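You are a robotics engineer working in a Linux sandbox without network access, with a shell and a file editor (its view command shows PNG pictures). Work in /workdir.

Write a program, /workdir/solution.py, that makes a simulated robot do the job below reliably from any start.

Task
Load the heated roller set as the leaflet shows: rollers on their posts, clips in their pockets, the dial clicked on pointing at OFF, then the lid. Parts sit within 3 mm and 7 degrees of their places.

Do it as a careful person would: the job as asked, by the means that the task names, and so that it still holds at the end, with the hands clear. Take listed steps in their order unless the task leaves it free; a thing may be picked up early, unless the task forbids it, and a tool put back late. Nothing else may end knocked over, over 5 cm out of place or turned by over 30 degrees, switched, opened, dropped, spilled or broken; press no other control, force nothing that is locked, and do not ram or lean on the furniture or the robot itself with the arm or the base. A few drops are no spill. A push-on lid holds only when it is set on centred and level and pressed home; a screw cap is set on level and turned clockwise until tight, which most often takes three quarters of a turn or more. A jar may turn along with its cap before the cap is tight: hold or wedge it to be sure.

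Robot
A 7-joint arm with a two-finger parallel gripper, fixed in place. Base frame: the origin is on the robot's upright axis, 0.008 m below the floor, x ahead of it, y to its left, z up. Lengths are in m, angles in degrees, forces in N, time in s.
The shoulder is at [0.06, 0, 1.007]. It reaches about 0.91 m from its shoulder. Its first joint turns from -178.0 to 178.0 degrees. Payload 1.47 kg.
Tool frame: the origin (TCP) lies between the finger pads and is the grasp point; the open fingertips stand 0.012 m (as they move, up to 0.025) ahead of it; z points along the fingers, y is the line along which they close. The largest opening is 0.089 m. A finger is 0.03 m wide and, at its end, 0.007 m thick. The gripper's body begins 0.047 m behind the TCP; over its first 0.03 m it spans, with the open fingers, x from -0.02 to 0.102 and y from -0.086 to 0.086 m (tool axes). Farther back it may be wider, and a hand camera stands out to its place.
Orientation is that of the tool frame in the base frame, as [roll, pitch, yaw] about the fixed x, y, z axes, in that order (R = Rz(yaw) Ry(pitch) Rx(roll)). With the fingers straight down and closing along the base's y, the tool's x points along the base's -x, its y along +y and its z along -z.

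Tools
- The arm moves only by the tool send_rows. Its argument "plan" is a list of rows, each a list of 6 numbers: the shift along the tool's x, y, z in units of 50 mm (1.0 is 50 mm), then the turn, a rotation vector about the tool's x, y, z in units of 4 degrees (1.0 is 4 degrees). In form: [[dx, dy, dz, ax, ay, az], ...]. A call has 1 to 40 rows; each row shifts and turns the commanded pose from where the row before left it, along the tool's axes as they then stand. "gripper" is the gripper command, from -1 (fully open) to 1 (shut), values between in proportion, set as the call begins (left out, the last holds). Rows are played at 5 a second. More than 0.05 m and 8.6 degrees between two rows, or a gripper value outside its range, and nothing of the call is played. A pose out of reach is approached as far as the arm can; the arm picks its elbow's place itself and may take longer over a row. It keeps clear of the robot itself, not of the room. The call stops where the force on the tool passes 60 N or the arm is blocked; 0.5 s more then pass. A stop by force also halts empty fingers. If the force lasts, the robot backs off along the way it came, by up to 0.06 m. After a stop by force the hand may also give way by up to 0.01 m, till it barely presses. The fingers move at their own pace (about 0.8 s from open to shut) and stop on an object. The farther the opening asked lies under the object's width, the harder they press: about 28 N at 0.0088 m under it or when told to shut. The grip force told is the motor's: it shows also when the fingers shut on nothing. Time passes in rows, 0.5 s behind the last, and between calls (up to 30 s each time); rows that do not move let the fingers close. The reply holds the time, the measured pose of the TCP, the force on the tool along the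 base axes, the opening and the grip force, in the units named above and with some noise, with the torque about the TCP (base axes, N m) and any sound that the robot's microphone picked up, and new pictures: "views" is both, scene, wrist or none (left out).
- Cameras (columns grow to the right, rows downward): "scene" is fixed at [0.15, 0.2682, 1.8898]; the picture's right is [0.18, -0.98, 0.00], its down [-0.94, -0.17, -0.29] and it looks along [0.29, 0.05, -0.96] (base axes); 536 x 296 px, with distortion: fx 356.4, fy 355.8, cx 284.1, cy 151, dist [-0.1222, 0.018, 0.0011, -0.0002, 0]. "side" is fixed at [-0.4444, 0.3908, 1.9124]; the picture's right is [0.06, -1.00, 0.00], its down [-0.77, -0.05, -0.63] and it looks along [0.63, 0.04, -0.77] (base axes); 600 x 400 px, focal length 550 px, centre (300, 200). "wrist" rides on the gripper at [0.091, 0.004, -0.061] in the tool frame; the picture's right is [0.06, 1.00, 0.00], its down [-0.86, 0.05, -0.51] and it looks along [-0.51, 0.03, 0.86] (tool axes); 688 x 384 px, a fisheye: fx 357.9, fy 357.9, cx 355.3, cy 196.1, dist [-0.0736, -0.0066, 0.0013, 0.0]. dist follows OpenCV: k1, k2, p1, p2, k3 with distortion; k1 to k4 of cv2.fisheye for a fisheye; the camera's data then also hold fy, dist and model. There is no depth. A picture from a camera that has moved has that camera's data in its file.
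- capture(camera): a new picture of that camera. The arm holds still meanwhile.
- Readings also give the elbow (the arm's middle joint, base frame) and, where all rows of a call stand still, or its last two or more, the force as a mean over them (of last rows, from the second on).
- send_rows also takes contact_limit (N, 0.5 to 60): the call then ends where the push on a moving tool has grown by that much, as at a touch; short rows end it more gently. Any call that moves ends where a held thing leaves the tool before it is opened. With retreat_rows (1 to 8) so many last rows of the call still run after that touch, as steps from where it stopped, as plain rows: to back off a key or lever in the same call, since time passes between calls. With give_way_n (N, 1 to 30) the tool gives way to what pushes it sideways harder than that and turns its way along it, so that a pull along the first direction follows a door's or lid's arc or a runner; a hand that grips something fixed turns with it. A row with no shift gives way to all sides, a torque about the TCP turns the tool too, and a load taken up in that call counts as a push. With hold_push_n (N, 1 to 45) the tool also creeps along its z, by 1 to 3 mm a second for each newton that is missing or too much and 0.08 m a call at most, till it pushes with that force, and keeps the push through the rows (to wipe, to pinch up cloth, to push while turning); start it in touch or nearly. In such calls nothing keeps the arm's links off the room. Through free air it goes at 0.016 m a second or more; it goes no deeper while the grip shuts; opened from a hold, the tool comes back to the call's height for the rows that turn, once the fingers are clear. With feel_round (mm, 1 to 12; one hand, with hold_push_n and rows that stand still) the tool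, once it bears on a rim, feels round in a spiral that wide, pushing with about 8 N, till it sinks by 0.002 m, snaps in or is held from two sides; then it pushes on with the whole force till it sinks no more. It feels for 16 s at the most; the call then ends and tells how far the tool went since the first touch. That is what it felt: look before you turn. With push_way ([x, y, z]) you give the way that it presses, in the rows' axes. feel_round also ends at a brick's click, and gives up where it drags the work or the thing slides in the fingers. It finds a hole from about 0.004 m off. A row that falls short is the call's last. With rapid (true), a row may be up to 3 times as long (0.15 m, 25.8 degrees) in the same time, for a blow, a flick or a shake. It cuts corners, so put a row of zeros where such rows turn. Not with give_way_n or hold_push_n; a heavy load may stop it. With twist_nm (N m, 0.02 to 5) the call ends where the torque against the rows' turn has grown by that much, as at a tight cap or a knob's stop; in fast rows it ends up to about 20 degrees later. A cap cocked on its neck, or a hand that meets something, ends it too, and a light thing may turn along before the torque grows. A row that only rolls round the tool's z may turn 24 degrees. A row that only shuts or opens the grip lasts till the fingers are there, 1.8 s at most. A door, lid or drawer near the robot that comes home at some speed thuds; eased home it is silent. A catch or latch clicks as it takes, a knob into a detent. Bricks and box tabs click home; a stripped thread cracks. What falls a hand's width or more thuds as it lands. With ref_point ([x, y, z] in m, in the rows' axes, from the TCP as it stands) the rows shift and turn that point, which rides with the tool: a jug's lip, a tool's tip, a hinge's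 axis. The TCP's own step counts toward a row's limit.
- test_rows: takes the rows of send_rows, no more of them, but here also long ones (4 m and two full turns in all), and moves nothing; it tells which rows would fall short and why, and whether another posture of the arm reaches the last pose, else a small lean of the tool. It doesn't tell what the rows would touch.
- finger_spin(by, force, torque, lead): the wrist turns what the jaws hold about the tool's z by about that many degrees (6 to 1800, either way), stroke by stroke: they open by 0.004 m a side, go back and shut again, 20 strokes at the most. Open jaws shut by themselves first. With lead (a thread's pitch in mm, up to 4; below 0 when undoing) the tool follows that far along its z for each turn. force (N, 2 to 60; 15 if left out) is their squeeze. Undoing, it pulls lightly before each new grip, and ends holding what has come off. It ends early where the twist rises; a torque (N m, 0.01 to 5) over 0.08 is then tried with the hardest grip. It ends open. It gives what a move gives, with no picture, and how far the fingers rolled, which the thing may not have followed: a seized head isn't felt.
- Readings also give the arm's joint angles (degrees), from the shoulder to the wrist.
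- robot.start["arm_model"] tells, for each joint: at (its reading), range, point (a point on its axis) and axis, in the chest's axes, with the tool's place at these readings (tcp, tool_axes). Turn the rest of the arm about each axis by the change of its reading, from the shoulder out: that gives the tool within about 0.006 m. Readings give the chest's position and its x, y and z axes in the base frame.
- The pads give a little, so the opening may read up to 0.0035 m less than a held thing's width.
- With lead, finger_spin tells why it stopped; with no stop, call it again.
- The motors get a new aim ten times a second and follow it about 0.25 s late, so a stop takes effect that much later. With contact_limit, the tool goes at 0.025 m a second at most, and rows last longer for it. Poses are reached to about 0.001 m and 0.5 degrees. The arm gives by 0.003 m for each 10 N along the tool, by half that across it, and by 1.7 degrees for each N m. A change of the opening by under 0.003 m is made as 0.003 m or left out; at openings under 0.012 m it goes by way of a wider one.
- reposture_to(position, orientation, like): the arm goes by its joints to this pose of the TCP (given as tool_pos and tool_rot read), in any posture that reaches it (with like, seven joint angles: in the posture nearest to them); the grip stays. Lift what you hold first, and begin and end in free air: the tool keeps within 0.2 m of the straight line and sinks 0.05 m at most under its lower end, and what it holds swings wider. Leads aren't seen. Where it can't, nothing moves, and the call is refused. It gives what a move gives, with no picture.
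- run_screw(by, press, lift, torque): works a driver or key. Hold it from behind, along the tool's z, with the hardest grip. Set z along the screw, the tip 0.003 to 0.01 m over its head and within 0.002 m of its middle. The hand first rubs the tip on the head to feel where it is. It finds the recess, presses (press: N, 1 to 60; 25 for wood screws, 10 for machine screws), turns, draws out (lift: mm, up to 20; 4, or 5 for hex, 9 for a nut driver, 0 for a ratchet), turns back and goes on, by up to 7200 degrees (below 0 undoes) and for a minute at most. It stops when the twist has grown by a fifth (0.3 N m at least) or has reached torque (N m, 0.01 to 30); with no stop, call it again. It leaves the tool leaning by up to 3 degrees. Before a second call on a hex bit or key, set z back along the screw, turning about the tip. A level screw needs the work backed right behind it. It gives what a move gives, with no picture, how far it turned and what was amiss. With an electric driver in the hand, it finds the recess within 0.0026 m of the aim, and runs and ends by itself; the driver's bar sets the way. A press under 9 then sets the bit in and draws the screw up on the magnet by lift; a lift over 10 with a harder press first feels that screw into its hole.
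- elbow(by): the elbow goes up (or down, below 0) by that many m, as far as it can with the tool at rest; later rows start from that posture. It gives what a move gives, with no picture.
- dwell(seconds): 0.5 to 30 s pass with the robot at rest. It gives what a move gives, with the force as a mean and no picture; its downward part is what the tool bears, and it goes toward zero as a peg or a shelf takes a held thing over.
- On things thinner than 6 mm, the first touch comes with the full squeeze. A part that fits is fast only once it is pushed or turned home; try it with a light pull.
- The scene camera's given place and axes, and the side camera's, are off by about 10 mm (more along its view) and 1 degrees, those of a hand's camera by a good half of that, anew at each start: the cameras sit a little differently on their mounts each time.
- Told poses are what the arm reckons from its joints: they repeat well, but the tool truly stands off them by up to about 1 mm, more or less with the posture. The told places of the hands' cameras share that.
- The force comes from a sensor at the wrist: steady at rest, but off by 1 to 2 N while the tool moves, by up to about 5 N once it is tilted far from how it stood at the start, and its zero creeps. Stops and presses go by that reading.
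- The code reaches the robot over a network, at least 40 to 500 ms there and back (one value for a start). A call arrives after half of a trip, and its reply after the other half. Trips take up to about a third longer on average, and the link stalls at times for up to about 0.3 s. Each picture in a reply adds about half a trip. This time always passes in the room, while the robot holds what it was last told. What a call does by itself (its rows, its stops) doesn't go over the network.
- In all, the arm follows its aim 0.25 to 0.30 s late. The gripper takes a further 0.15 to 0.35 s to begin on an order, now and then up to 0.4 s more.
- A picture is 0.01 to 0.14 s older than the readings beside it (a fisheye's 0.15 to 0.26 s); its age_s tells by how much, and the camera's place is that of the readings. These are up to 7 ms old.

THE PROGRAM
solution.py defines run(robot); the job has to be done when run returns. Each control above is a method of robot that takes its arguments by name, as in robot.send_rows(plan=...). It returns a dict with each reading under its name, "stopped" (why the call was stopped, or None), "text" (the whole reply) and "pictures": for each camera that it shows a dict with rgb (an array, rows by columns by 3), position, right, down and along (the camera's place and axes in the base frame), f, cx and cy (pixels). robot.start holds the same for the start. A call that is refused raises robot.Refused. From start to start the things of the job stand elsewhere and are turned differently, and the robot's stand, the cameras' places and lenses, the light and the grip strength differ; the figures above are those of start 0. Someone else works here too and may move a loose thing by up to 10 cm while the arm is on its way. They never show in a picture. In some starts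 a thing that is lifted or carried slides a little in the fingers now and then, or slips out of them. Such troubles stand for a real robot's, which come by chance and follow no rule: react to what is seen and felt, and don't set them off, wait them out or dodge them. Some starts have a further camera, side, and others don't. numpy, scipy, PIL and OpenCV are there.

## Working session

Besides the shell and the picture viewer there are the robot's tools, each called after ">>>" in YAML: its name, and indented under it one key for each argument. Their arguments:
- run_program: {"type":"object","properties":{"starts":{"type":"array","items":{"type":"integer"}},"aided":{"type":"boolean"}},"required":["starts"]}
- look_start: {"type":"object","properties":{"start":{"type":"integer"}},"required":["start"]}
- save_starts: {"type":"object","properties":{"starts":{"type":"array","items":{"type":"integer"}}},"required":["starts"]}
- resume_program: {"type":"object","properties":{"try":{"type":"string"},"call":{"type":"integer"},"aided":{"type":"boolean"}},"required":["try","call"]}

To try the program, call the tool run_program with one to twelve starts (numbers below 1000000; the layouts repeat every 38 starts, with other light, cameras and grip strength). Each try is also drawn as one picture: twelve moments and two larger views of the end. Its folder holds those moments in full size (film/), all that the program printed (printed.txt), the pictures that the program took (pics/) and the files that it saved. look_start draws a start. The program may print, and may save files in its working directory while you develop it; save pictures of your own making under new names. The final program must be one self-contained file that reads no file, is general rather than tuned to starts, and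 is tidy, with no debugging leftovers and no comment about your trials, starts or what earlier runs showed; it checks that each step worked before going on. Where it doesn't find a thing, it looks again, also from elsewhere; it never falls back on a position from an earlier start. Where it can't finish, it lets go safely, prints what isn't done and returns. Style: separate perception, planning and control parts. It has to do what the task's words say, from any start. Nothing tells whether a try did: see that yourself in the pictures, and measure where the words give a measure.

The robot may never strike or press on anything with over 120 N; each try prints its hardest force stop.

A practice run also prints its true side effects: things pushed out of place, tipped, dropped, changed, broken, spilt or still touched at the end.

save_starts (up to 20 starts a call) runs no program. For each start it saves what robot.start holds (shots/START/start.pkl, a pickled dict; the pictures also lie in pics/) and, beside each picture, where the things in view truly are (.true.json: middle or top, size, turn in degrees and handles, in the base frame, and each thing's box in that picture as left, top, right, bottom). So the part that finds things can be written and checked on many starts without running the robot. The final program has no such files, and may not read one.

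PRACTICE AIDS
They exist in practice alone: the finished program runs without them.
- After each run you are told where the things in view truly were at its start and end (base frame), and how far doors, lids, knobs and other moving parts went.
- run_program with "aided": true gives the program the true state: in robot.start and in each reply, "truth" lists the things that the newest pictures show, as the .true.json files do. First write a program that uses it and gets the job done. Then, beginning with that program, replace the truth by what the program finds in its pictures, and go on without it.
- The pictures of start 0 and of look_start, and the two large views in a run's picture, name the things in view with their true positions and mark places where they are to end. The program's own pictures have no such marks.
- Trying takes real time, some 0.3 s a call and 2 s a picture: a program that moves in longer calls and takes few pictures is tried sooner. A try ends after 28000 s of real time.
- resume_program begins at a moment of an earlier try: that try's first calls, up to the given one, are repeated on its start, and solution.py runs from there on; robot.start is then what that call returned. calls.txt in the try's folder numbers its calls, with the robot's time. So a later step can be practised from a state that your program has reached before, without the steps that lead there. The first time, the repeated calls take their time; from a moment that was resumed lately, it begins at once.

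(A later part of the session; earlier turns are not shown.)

View /workdir/tmp/a.png

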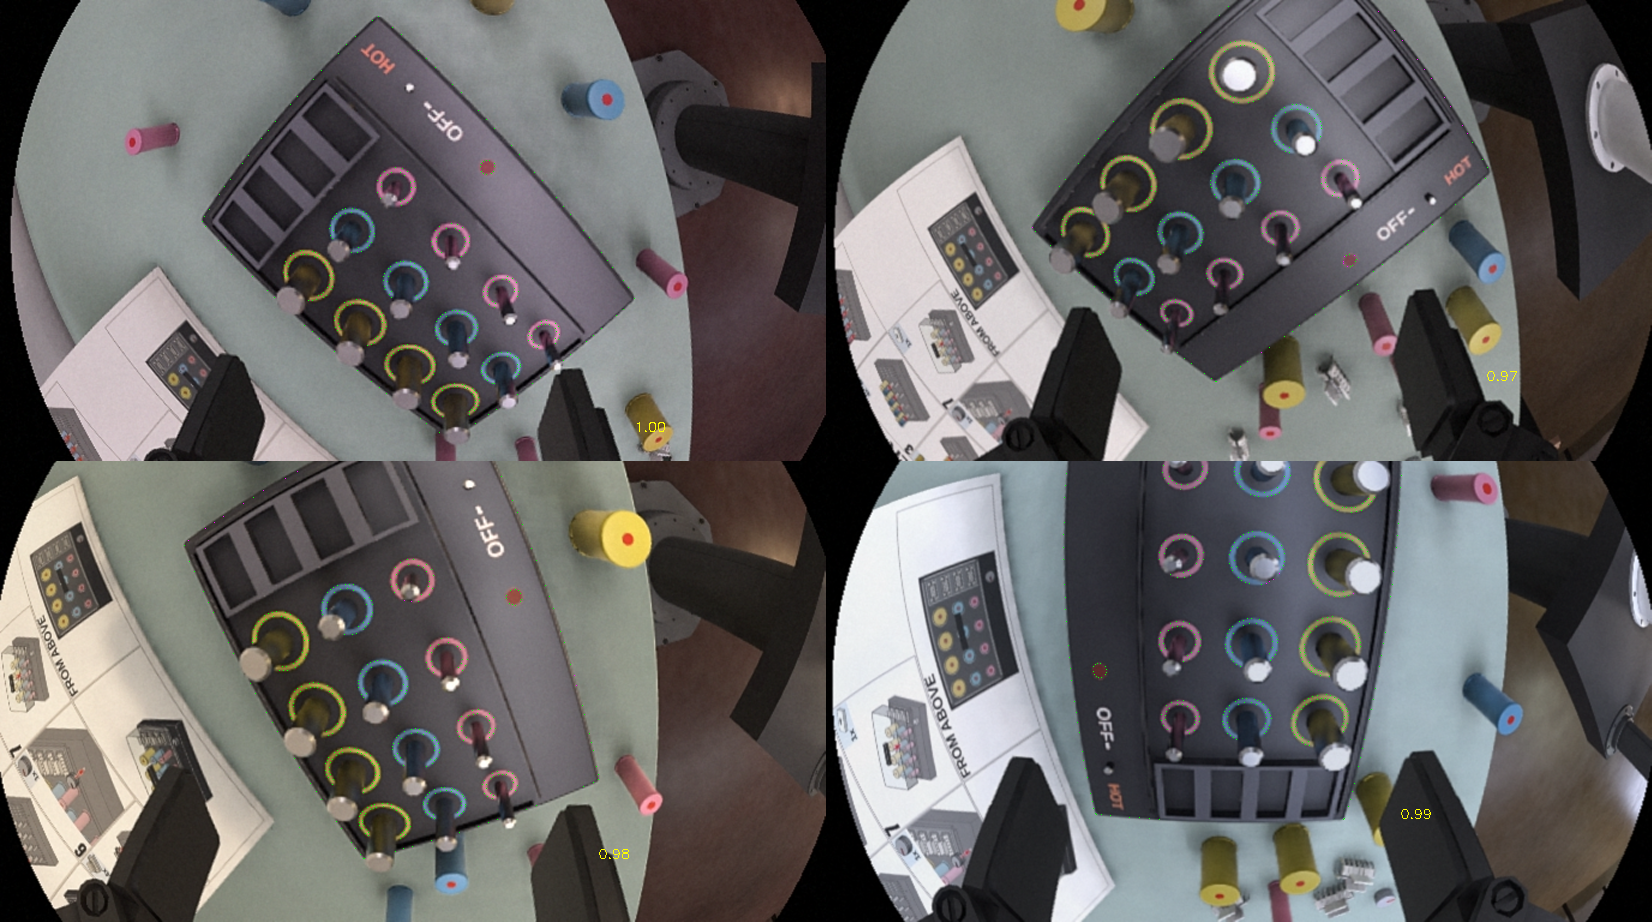

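```bash
cd /workdir && ls -la . src dev tmp runs && cat src/00_head.py src/10_model.py
```

```text
.:
total 52
drwxr-xr-x  9 agent agent  4096 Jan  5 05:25 .
drwxr-xr-x 22 root  root   4096 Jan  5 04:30 ..
drwxr-xr-x  2 agent agent  4096 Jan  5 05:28 dev
drwxr-xr-x  2 agent agent  4096 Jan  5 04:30 pics
drwxr-xr-x 12 agent agent  4096 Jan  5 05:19 runs
drwxr-xr-x 40 agent agent  4096 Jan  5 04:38 shots
-rw-r--r--  1 agent agent 11502 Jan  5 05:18 solution.py
drwxr-xr-x  2 agent agent  4096 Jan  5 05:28 src
drwxr-xr-x  3 agent agent  4096 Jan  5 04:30 start0
drwxr-xr-x  2 agent agent  4096 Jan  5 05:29 tmp

dev:
total 36
drwxr-xr-x 2 agent agent 4096 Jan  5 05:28 .
drwxr-xr-x 9 agent agent 4096 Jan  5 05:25 ..
-rw-r--r-- 1 agent agent 3230 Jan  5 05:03 ba.py
-rw-r--r-- 1 agent agent 2902 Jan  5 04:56 base.py
-rw-r--r-- 1 agent agent 1645 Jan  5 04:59 cam0.py
-rw-r--r-- 1 agent agent 1214 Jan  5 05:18 exp1.py
-rw-r--r-- 1 agent agent 2202 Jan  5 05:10 hook.py
-rw-r--r-- 1 agent agent 1575 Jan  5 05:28 lib.py
-rw-r--r-- 1 agent agent 1549 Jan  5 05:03 xsec.py

runs:
total 48
drwxr-xr-x 12 agent agent 4096 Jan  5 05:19 .
drwxr-xr-x  9 agent agent 4096 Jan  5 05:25 ..
drwxr-xr-x  3 agent agent 4096 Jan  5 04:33 002_start1
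drwxr-xr-x  4 agent agent 4096 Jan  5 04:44 004_start0
drwxr-xr-x  4 agent agent 4096 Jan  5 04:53 005_start0
drwxr-xr-x  4 agent agent 4096 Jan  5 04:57 006_start1
drwxr-xr-x  4 agent agent 4096 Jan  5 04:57 006_start18
drwxr-xr-x  4 agent agent 4096 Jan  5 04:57 006_start2
drwxr-xr-x  4 agent agent 4096 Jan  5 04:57 006_start4
drwxr-xr-x  4 agent agent 4096 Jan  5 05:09 007_start0
drwxr-xr-x  4 agent agent 4096 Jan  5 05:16 008_start0
drwxr-xr-x  4 agent agent 4096 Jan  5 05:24 009_start0

src:
total 52
drwxr-xr-x 2 agent agent  4096 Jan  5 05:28 .
drwxr-xr-x 9 agent agent  4096 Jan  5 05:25 ..
-rw-r--r-- 1 agent agent  2571 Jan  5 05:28 00_head.py
-rw-r--r-- 1 agent agent 11382 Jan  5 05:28 10_model.py
-rw-r--r-- 1 agent agent 16435 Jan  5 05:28 20_perception.py
-rw-r--r-- 1 agent agent  3108 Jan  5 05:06 30_reach.py
-rw-r--r-- 1 agent agent  2520 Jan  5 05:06 40_control.py

tmp:
total 11052
drwxr-xr-x 2 agent agent    4096 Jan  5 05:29 .
drwxr-xr-x 9 agent agent    4096 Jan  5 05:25 ..
-rw-r--r-- 1 agent agent 2277023 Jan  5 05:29 a.png
-rw-r--r-- 1 agent agent    3044 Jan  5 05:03 ba.pkl
-rw-r--r-- 1 agent agent    2077 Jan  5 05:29 cal.pkl
-rw-r--r-- 1 agent agent     811 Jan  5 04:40 m.py
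-rw-r--r-- 1 agent agent     585 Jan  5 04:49 sheet.py
-rw-r--r-- 1 agent agent 2831218 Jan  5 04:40 sheet0.png
-rw-r--r-- 1 agent agent 2834171 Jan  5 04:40 sheet12.png
-rw-r--r-- 1 agent agent 2831483 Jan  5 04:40 sheet24.png
-rw-r--r-- 1 agent agent  505314 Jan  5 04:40 sheet36.png
-rw-r--r-- 1 agent agent     981 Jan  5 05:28 t.py
"""Loads a heated roller set: rollers, clips, dial and lid, in the leaflet's order.

Parts of this file: geometry, the model of the set, perception, planning, control, the job.
Lengths are in metres, angles in degrees, and poses are 4 x 4 matrices in the base frame.
"""
import itertools
from dataclasses import dataclass, field

import cv2
import numpy as np
from scipy.ndimage import gaussian_filter1d, map_coordinates, maximum_filter1d
from scipy.optimize import least_squares
from scipy.spatial import ConvexHull
from scipy.spatial.transform import Rotation

# ======================================================================================
# Geometry
# ======================================================================================

MM = 0.001
X, Y, Z = np.eye(3)


def unit(v):
    v = np.asarray(v, float)
    return v / (np.linalg.norm(v, axis=-1, keepdims=True) + 1e-12)


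def length(v):
    return np.linalg.norm(v, axis=-1)


def wrap(angle, period=360.0):
    return (angle + period / 2) % period - period / 2


def heading(v):
    return float(np.degrees(np.arctan2(v[1], v[0])))


def toward(angle):
    return np.array([np.cos(np.radians(angle)), np.sin(np.radians(angle)), 0.0])


def turn(axis, angle):
    """Rotation matrix about an axis."""
    return cv2.Rodrigues(np.asarray(axis, float) * np.radians(angle))[0]


def swing(a, b):
    """The shortest rotation that takes direction a to direction b."""
    axis = np.cross(a, b)
    if length(axis) < 1e-9:
        axis = np.cross(a, X if abs(a[0]) < 0.9 else Y)
    return turn(unit(axis), angle_between(a, b))


def angle_between(a, b):
    return float(np.degrees(np.arccos(np.clip(unit(a) @ unit(b), -1, 1))))


def rotation_vector(rotation):
    return Rotation.from_matrix(rotation).as_rotvec(degrees=True)


def pose(rotation=np.eye(3), position=(0, 0, 0)):
    result = np.eye(4)
    result[:3, :3], result[:3, 3] = rotation, position
    return result


def inverse(p):
    return pose(p[:3, :3].T, -p[:3, :3].T @ p[:3, 3])


def apply(p, points):
    return np.asarray(points) @ p[:3, :3].T + p[:3, 3]


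def shifted(p, offset):
    return pose(p[:3, :3], p[:3, 3] + offset)


def turned_about(point, rotation):
    """The motion that rotates about a point."""
    return pose(rotation, point - rotation @ point)


def small_motion(step):
    """The pose for three shifts in millimetres and a rotation vector in degrees."""
    return pose(turn(step[3:6], 1.0), np.asarray(step[:3]) * MM)


def ramp(value, low, high):
    return np.clip((value - low) / (high - low), 0, 1)


# ======================================================================================
# The model of the set (millimetres at nominal size; the true size is measured at each start)
# ======================================================================================

ROLLER_RADII = {"large": 18.0, "medium": 14.0, "small": 11.0}
ROLLER_PAINTS = {"large": "yellow", "medium": "blue", "small": "pink"}
ROLLER_HEIGHT = 63.0
POST_RADII = {"large": 10.0, "medium": 7.0, "small": 4.7}
POST_ROWS = {"large": 66.0, "medium": 16.0, "small": -28.0}
POST_COLUMNS = (-110.0, -57.0, -4.0, 49.0)
POST_HEIGHT = 45.0
DECK = 46.0
POCKET_COLUMN, POCKET_ROWS = 106.5, (72.0, 38.0, 4.0, -30.0)
SHAFT, LAMP, LID_MIDDLE = (90.0, -81.0), (16.3, -81.0), (0.0, 21.0)
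LID_TOP, HANDLE_TOP = 74.0, 90.0
LEAFLET_HALF, LEAFLET_DEPTH, LEAFLET_HEIGHT = 200.0, 125.0, 270.0
ORDER = ("large", "medium", "small", "clip", "dial", "lid")


def box(xs, ys, zs):
    return np.array(list(itertools.product(xs, ys, zs)), float)


def disc(size, height, middle=(0, 0), sides=32):
    return np.array([toward(a) * size + (*middle, height) for a in np.arange(sides) * 360 / sides])


def drum(size, low, high, middle=(0, 0), sides=32):
    return np.vstack([disc(size, z, middle, sides) for z in (low, high)])


def prism(xs, section):
    return np.array([(x, y, z) for x in xs for y, z in section], float)


def bevelled(half_x, half_y, low, high, bevel):
    x, y = half_x - bevel, half_y - bevel
    return np.vstack([box((-half_x, half_x), (-y, y), (low + bevel, high - bevel)),
                      box((-x, x), (-half_y, half_y), (low + bevel, high - bevel)),
                      box((-x, x), (-y, y), (low, high))])


class Solids:
    """Convex bodies, each given by the planes of its faces."""

    def __init__(self, planes):
        self.planes = list(planes)
        self.stack = np.vstack(self.planes)
        self.firsts = np.cumsum([0] + [len(p) for p in self.planes[:-1]])

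    @classmethod
    def around(cls, corner_sets):
        return cls(np.unique(ConvexHull(c).equations.round(7), axis=0) for c in corner_sets)

    @classmethod
    def joined(cls, groups):
        return cls(p for group in groups for p in group.planes)

    def at(self, place):
        back = inverse(place)
        return Solids(p @ back for p in self.planes)

    def distance(self, points):
        """For each point, at most its distance from the nearest body (below 0 inside)."""
        heights = points @ self.stack[:, :3].T + self.stack[:, 3]
        return np.maximum.reduceat(heights, self.firsts, axis=1).min(axis=1)

    def entries(self, eye, points):
        """Where each ray enters each body, as a share of the way to its point (inf: never)."""
        rates = (points - eye) @ self.stack[:, :3].T + 1e-12
        shares = -(self.stack[:, :3] @ eye + self.stack[:, 3]) / rates
        enter = np.maximum.reduceat(np.where(rates < 0, shares, 0), self.firsts, axis=1)
        leave = np.minimum.reduceat(np.where(rates > 0, shares, np.inf), self.firsts, axis=1)
        return np.where(enter < leave, enter, np.inf)


class Shape:
    """How a thing looks: points on the edges of its convex pieces and of its printed marks."""

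    def __init__(self, pieces, marks, scale, spacing=2.0):
        rows = []

        def add(a, b, faces, outward, paint, is_mark, step):
            count = max(1, round(length(b - a) / step))
            for share in (np.arange(count) + 0.5) / count:
                rows.append((a + (b - a) * share, unit(b - a), faces, unit(outward), paint, is_mark))

        for corners, paint in pieces:
            hull = ConvexHull(corners)
            for i, j in itertools.product(range(len(hull.simplices) * bool(paint)), range(3)):
                faces = hull.equations[[i, hull.neighbors[i, j]], :3]
                if i < hull.neighbors[i, j] and faces[0] @ faces[1] < 0.9999:
                    a, b = corners[np.delete(hull.simplices[i], j)]
                    add(a, b, faces, faces.sum(axis=0), paint, False, spacing)
        for border, paint in marks:
            for a, b in zip(border, np.roll(border, -1, axis=0)):
                add(a, b, np.array([Z, -Z]), np.cross(b - a, Z), paint, True, min(spacing, 3.0))
        self.points, self.tangents, self.faces, self.outward, self.paints, self.is_mark = (
            np.array(column) for column in zip(*rows))
        self.points *= scale * MM
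        self.corners = [corners * scale * MM for corners, _ in pieces]
        self.solids = Solids.around(self.corners)
        self.painted = np.array([bool(paint) for _, paint in pieces])

    def outline(self, eye):
        """Indices of the edge points that show from `eye` (given in the thing's own frame)."""
        sight = self.points - eye
        index = np.flatnonzero(np.einsum("nfk,nk->nf", self.faces, sight).prod(axis=1) < 0)
        points, sight = self.points[index], sight[index]
        aside = unit(np.cross(self.tangents[index], sight))
        aside *= np.sign((aside * self.outward[index]).sum(axis=1))[:, None]
        entries = self.solids.entries(eye, points + aside * 0.004 * length(sight)[:, None])
        hidden = (entries < 1 - (2 * MM / length(sight))[:, None]).any(axis=1)
        merged = np.isfinite(entries[:, self.painted]).any(axis=1) & ~self.is_mark[index]
        return index[~hidden & ~merged]


@dataclass
class Grip:
    """A way to pinch a part: across `axis` (None: any diameter) at `point`."""
    axis: object
    point: np.ndarray
    width: float
    depths: tuple
    floor: float = -1.0
    cost: float = 0.0


@dataclass
class Kind:
    """A sort of part. Its frame has the origin under its middle and z up as it is fitted."""
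    name: str
    paint: str
    shape: Shape
    hull: list
    grips: list
    seats: list
    spins: tuple
    mouth: float
    rests: list = field(default_factory=list)

    def __post_init__(self):
        self.bulk = Solids.around(self.hull)
        self.corners = np.vstack(self.hull)
        self.height = self.corners[:, 2].max()
        self.middle = Z * self.height / 2
        self.girth = length(self.corners[:, :2]).max()

    def resting(self, rotation, middle, level):
        """The pose, so turned, with the middle over `middle` and the lowest point at `level`."""
        lowest = min((c @ rotation[2]).min() for c in self.shape.corners)
        return pose(rotation, (*(middle - rotation @ self.middle)[:2], level - lowest))


class Kit:
    """All things of the set at one size."""

    def __init__(self, scale):
        self.scale, self.mm = scale, scale * MM
        kinds = [self._roller(name) for name in ROLLER_RADII]
        self.kinds = {k.name: k for k in kinds + [self._clip(), self._dial(), self._lid()]}
        posts = [drum(POST_RADII[name] + 0.5, DECK, DECK + POST_HEIGHT, (x, y), 10)
                 for name, y in POST_ROWS.items() for x in POST_COLUMNS]
        fixtures = posts + [box((79, 134), (-45.5, 87.5), (DECK, DECK + 10)),
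                            drum(3.2, DECK, DECK + 9, SHAFT, 8)]
        marks = [(disc(5.0, DECK + 0.1, LAMP, 16), "red")]
        for (name, y), x in itertools.product(POST_ROWS.items(), POST_COLUMNS):
            outer, inner = (disc(ROLLER_RADII[name] + d, DECK, (x, y), 20) for d in (2.2, -0.8))
            marks += [(outer, ROLLER_PAINTS[name]), (inner[::-1], ROLLER_PAINTS[name])]
        body = bevelled(143.0, 102.7, 2.0, DECK, 1.7)
        self.heater = Shape([(body, "black")] + [(c, None) for c in fixtures], marks, scale, 8.0)

    def _seat(self, x, y, lift=0.0, yaw=0.0):
        return pose(turn(Z, yaw), np.array([x, y, DECK + lift]) * self.mm)

    def _roller(self, name):
        size, paint, top, mm = ROLLER_RADII[name], ROLLER_PAINTS[name], ROLLER_HEIGHT, self.mm
        pieces = [drum(size, 0, 2.5), drum(size - 1.0, 2.5, top - 2.5), drum(size, top - 2.5, top)]
        return Kind(
            name, paint,
            Shape([(c, paint) for c in pieces], [(disc(4.0, top + 0.1, sides=16), "red")],
                  self.scale, 3.0),
            hull=[drum(size, 0, top, sides=16) * mm],
            grips=[Grip(None, Z * (top - 9) * mm, 2 * size * mm, (0.011, 0.005, 0.0))],
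            seats=[self._seat(x, POST_ROWS[name]) for x in POST_COLUMNS],
            spins=tuple(range(0, 360, 15)), mouth=POST_HEIGHT * mm,
            rests=[turn(Y, 90), turn(Y, 180)])

    def _clip(self):
        mm, pieces = self.mm, []
        half = [prism((-13.5, 13.5), [(1.7, 21), (3.7, 20.4), (8.3, 35.6), (6.3, 36.3)]),
                prism((-22, 22), [(1.5, 19.5), (2.6, 21.6), (9.8, 15.2), (8.2, 13.5)])]
        for x in range(-21, 22, 7):
            half.append(prism((x - 1, x + 1), [(8.0, 14), (9.8, 15.2), (10.5, 7), (8.6, 7)]))
            half.append(prism((x - 1, x + 1), [(8.6, 7), (10.5, 7), (8.5, 0), (7.0, 0.3)]))
        for side in (1, -1):
            pieces += [(c * (1, side, 1), "white") for c in half]
        pieces.append((box((-12, 12), (-2.2, 2.2), (21, 24.5)), "white"))
        section = [(s * y, z) for y, z in ((8.5, 0), (10.5, 7), (9.8, 15), (8.3, 36.3))
                   for s in (1, -1)]
        return Kind(
            "clip", "white", Shape(pieces, [], self.scale),
            hull=[prism((-22, 22), section) * mm],
            grips=[Grip(Y, Z * 35.5 * mm, 16.6 * mm, (0.010, 0.007), floor=18 * mm),
                   Grip(X, Z * 18 * mm, 44 * mm, (0.005, 0.002, 0.0), cost=3.0)],
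            seats=[self._seat(POCKET_COLUMN, y) for y in POCKET_ROWS],
            spins=(0, 180), mouth=10 * mm, rests=[turn(X, 94), turn(X, 180), turn(Y, 90)])

    def _dial(self):
        mm = self.mm
        pointer = np.array([(1.5, -1.2, 15.1), (12, -1.2, 15.1), (12, 1.2, 15.1), (1.5, 1.2, 15.1)])
        return Kind(
            "dial", "grey",
            Shape([(drum(12.5, 0, 15), "grey")], [(pointer, "red")], self.scale, 1.0),
            hull=[drum(12.5, 0, 15, sides=16) * mm],
            grips=[Grip(None, Z * 11 * mm, 25 * mm, (0.007, 0.004, 0.002, 0.0))],
            seats=[self._seat(*SHAFT, lift=2.0, yaw=180.0)],
            spins=(0,), mouth=7 * mm, rests=[turn(Y, 90), turn(Y, 180)])

    def _lid(self):
        mm = self.mm
        cover = bevelled(141.5, 79.5, 0, LID_TOP, 1.0)
        handle = bevelled(42, 8, LID_TOP - 1, HANDLE_TOP, 1.7)
        return Kind(
            "lid", "black", Shape([(handle, "black")], [], self.scale),
            hull=[cover * mm, handle * mm],
            grips=[Grip(Y, Z * (HANDLE_TOP - 4) * mm, 16 * mm, (0.009, 0.006, 0.003, 0.0),
                        floor=(LID_TOP + 2) * mm)],
            seats=[self._seat(*LID_MIDDLE)], spins=(0, 180), mouth=6 * mm)


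def finger_reach(gap):
    """How far the fingertips stand ahead of the TCP at this opening."""
    return 0.0115 + np.sqrt(0.055 ** 2 - (gap / 2 - 0.009) ** 2) - 0.042


def hand_pieces(gap):
    """Corners of the convex pieces of the gripper in the tool frame; the first two are fingers."""
    tip, pad = finger_reach(gap) / MM, gap / 2 / MM
    finger = prism((-15, 15), [(pad, tip), (pad + 7, tip), (pad + 33, tip - 56), (pad, tip - 56)])
    links = box((-20, 20), (-pad - 42, pad + 42), (tip - 58, -100))
    palm = box((-40, 40), (-60, 60), (-72, -150))
    camera = box((20, 112), (-32, 32), (-42, -110))
    wrist = box((-50, 50), (-50, 50), (-150, -290))
    return [c * MM for c in (finger, finger * (1, -1, 1), links, palm, camera, wrist)]
```

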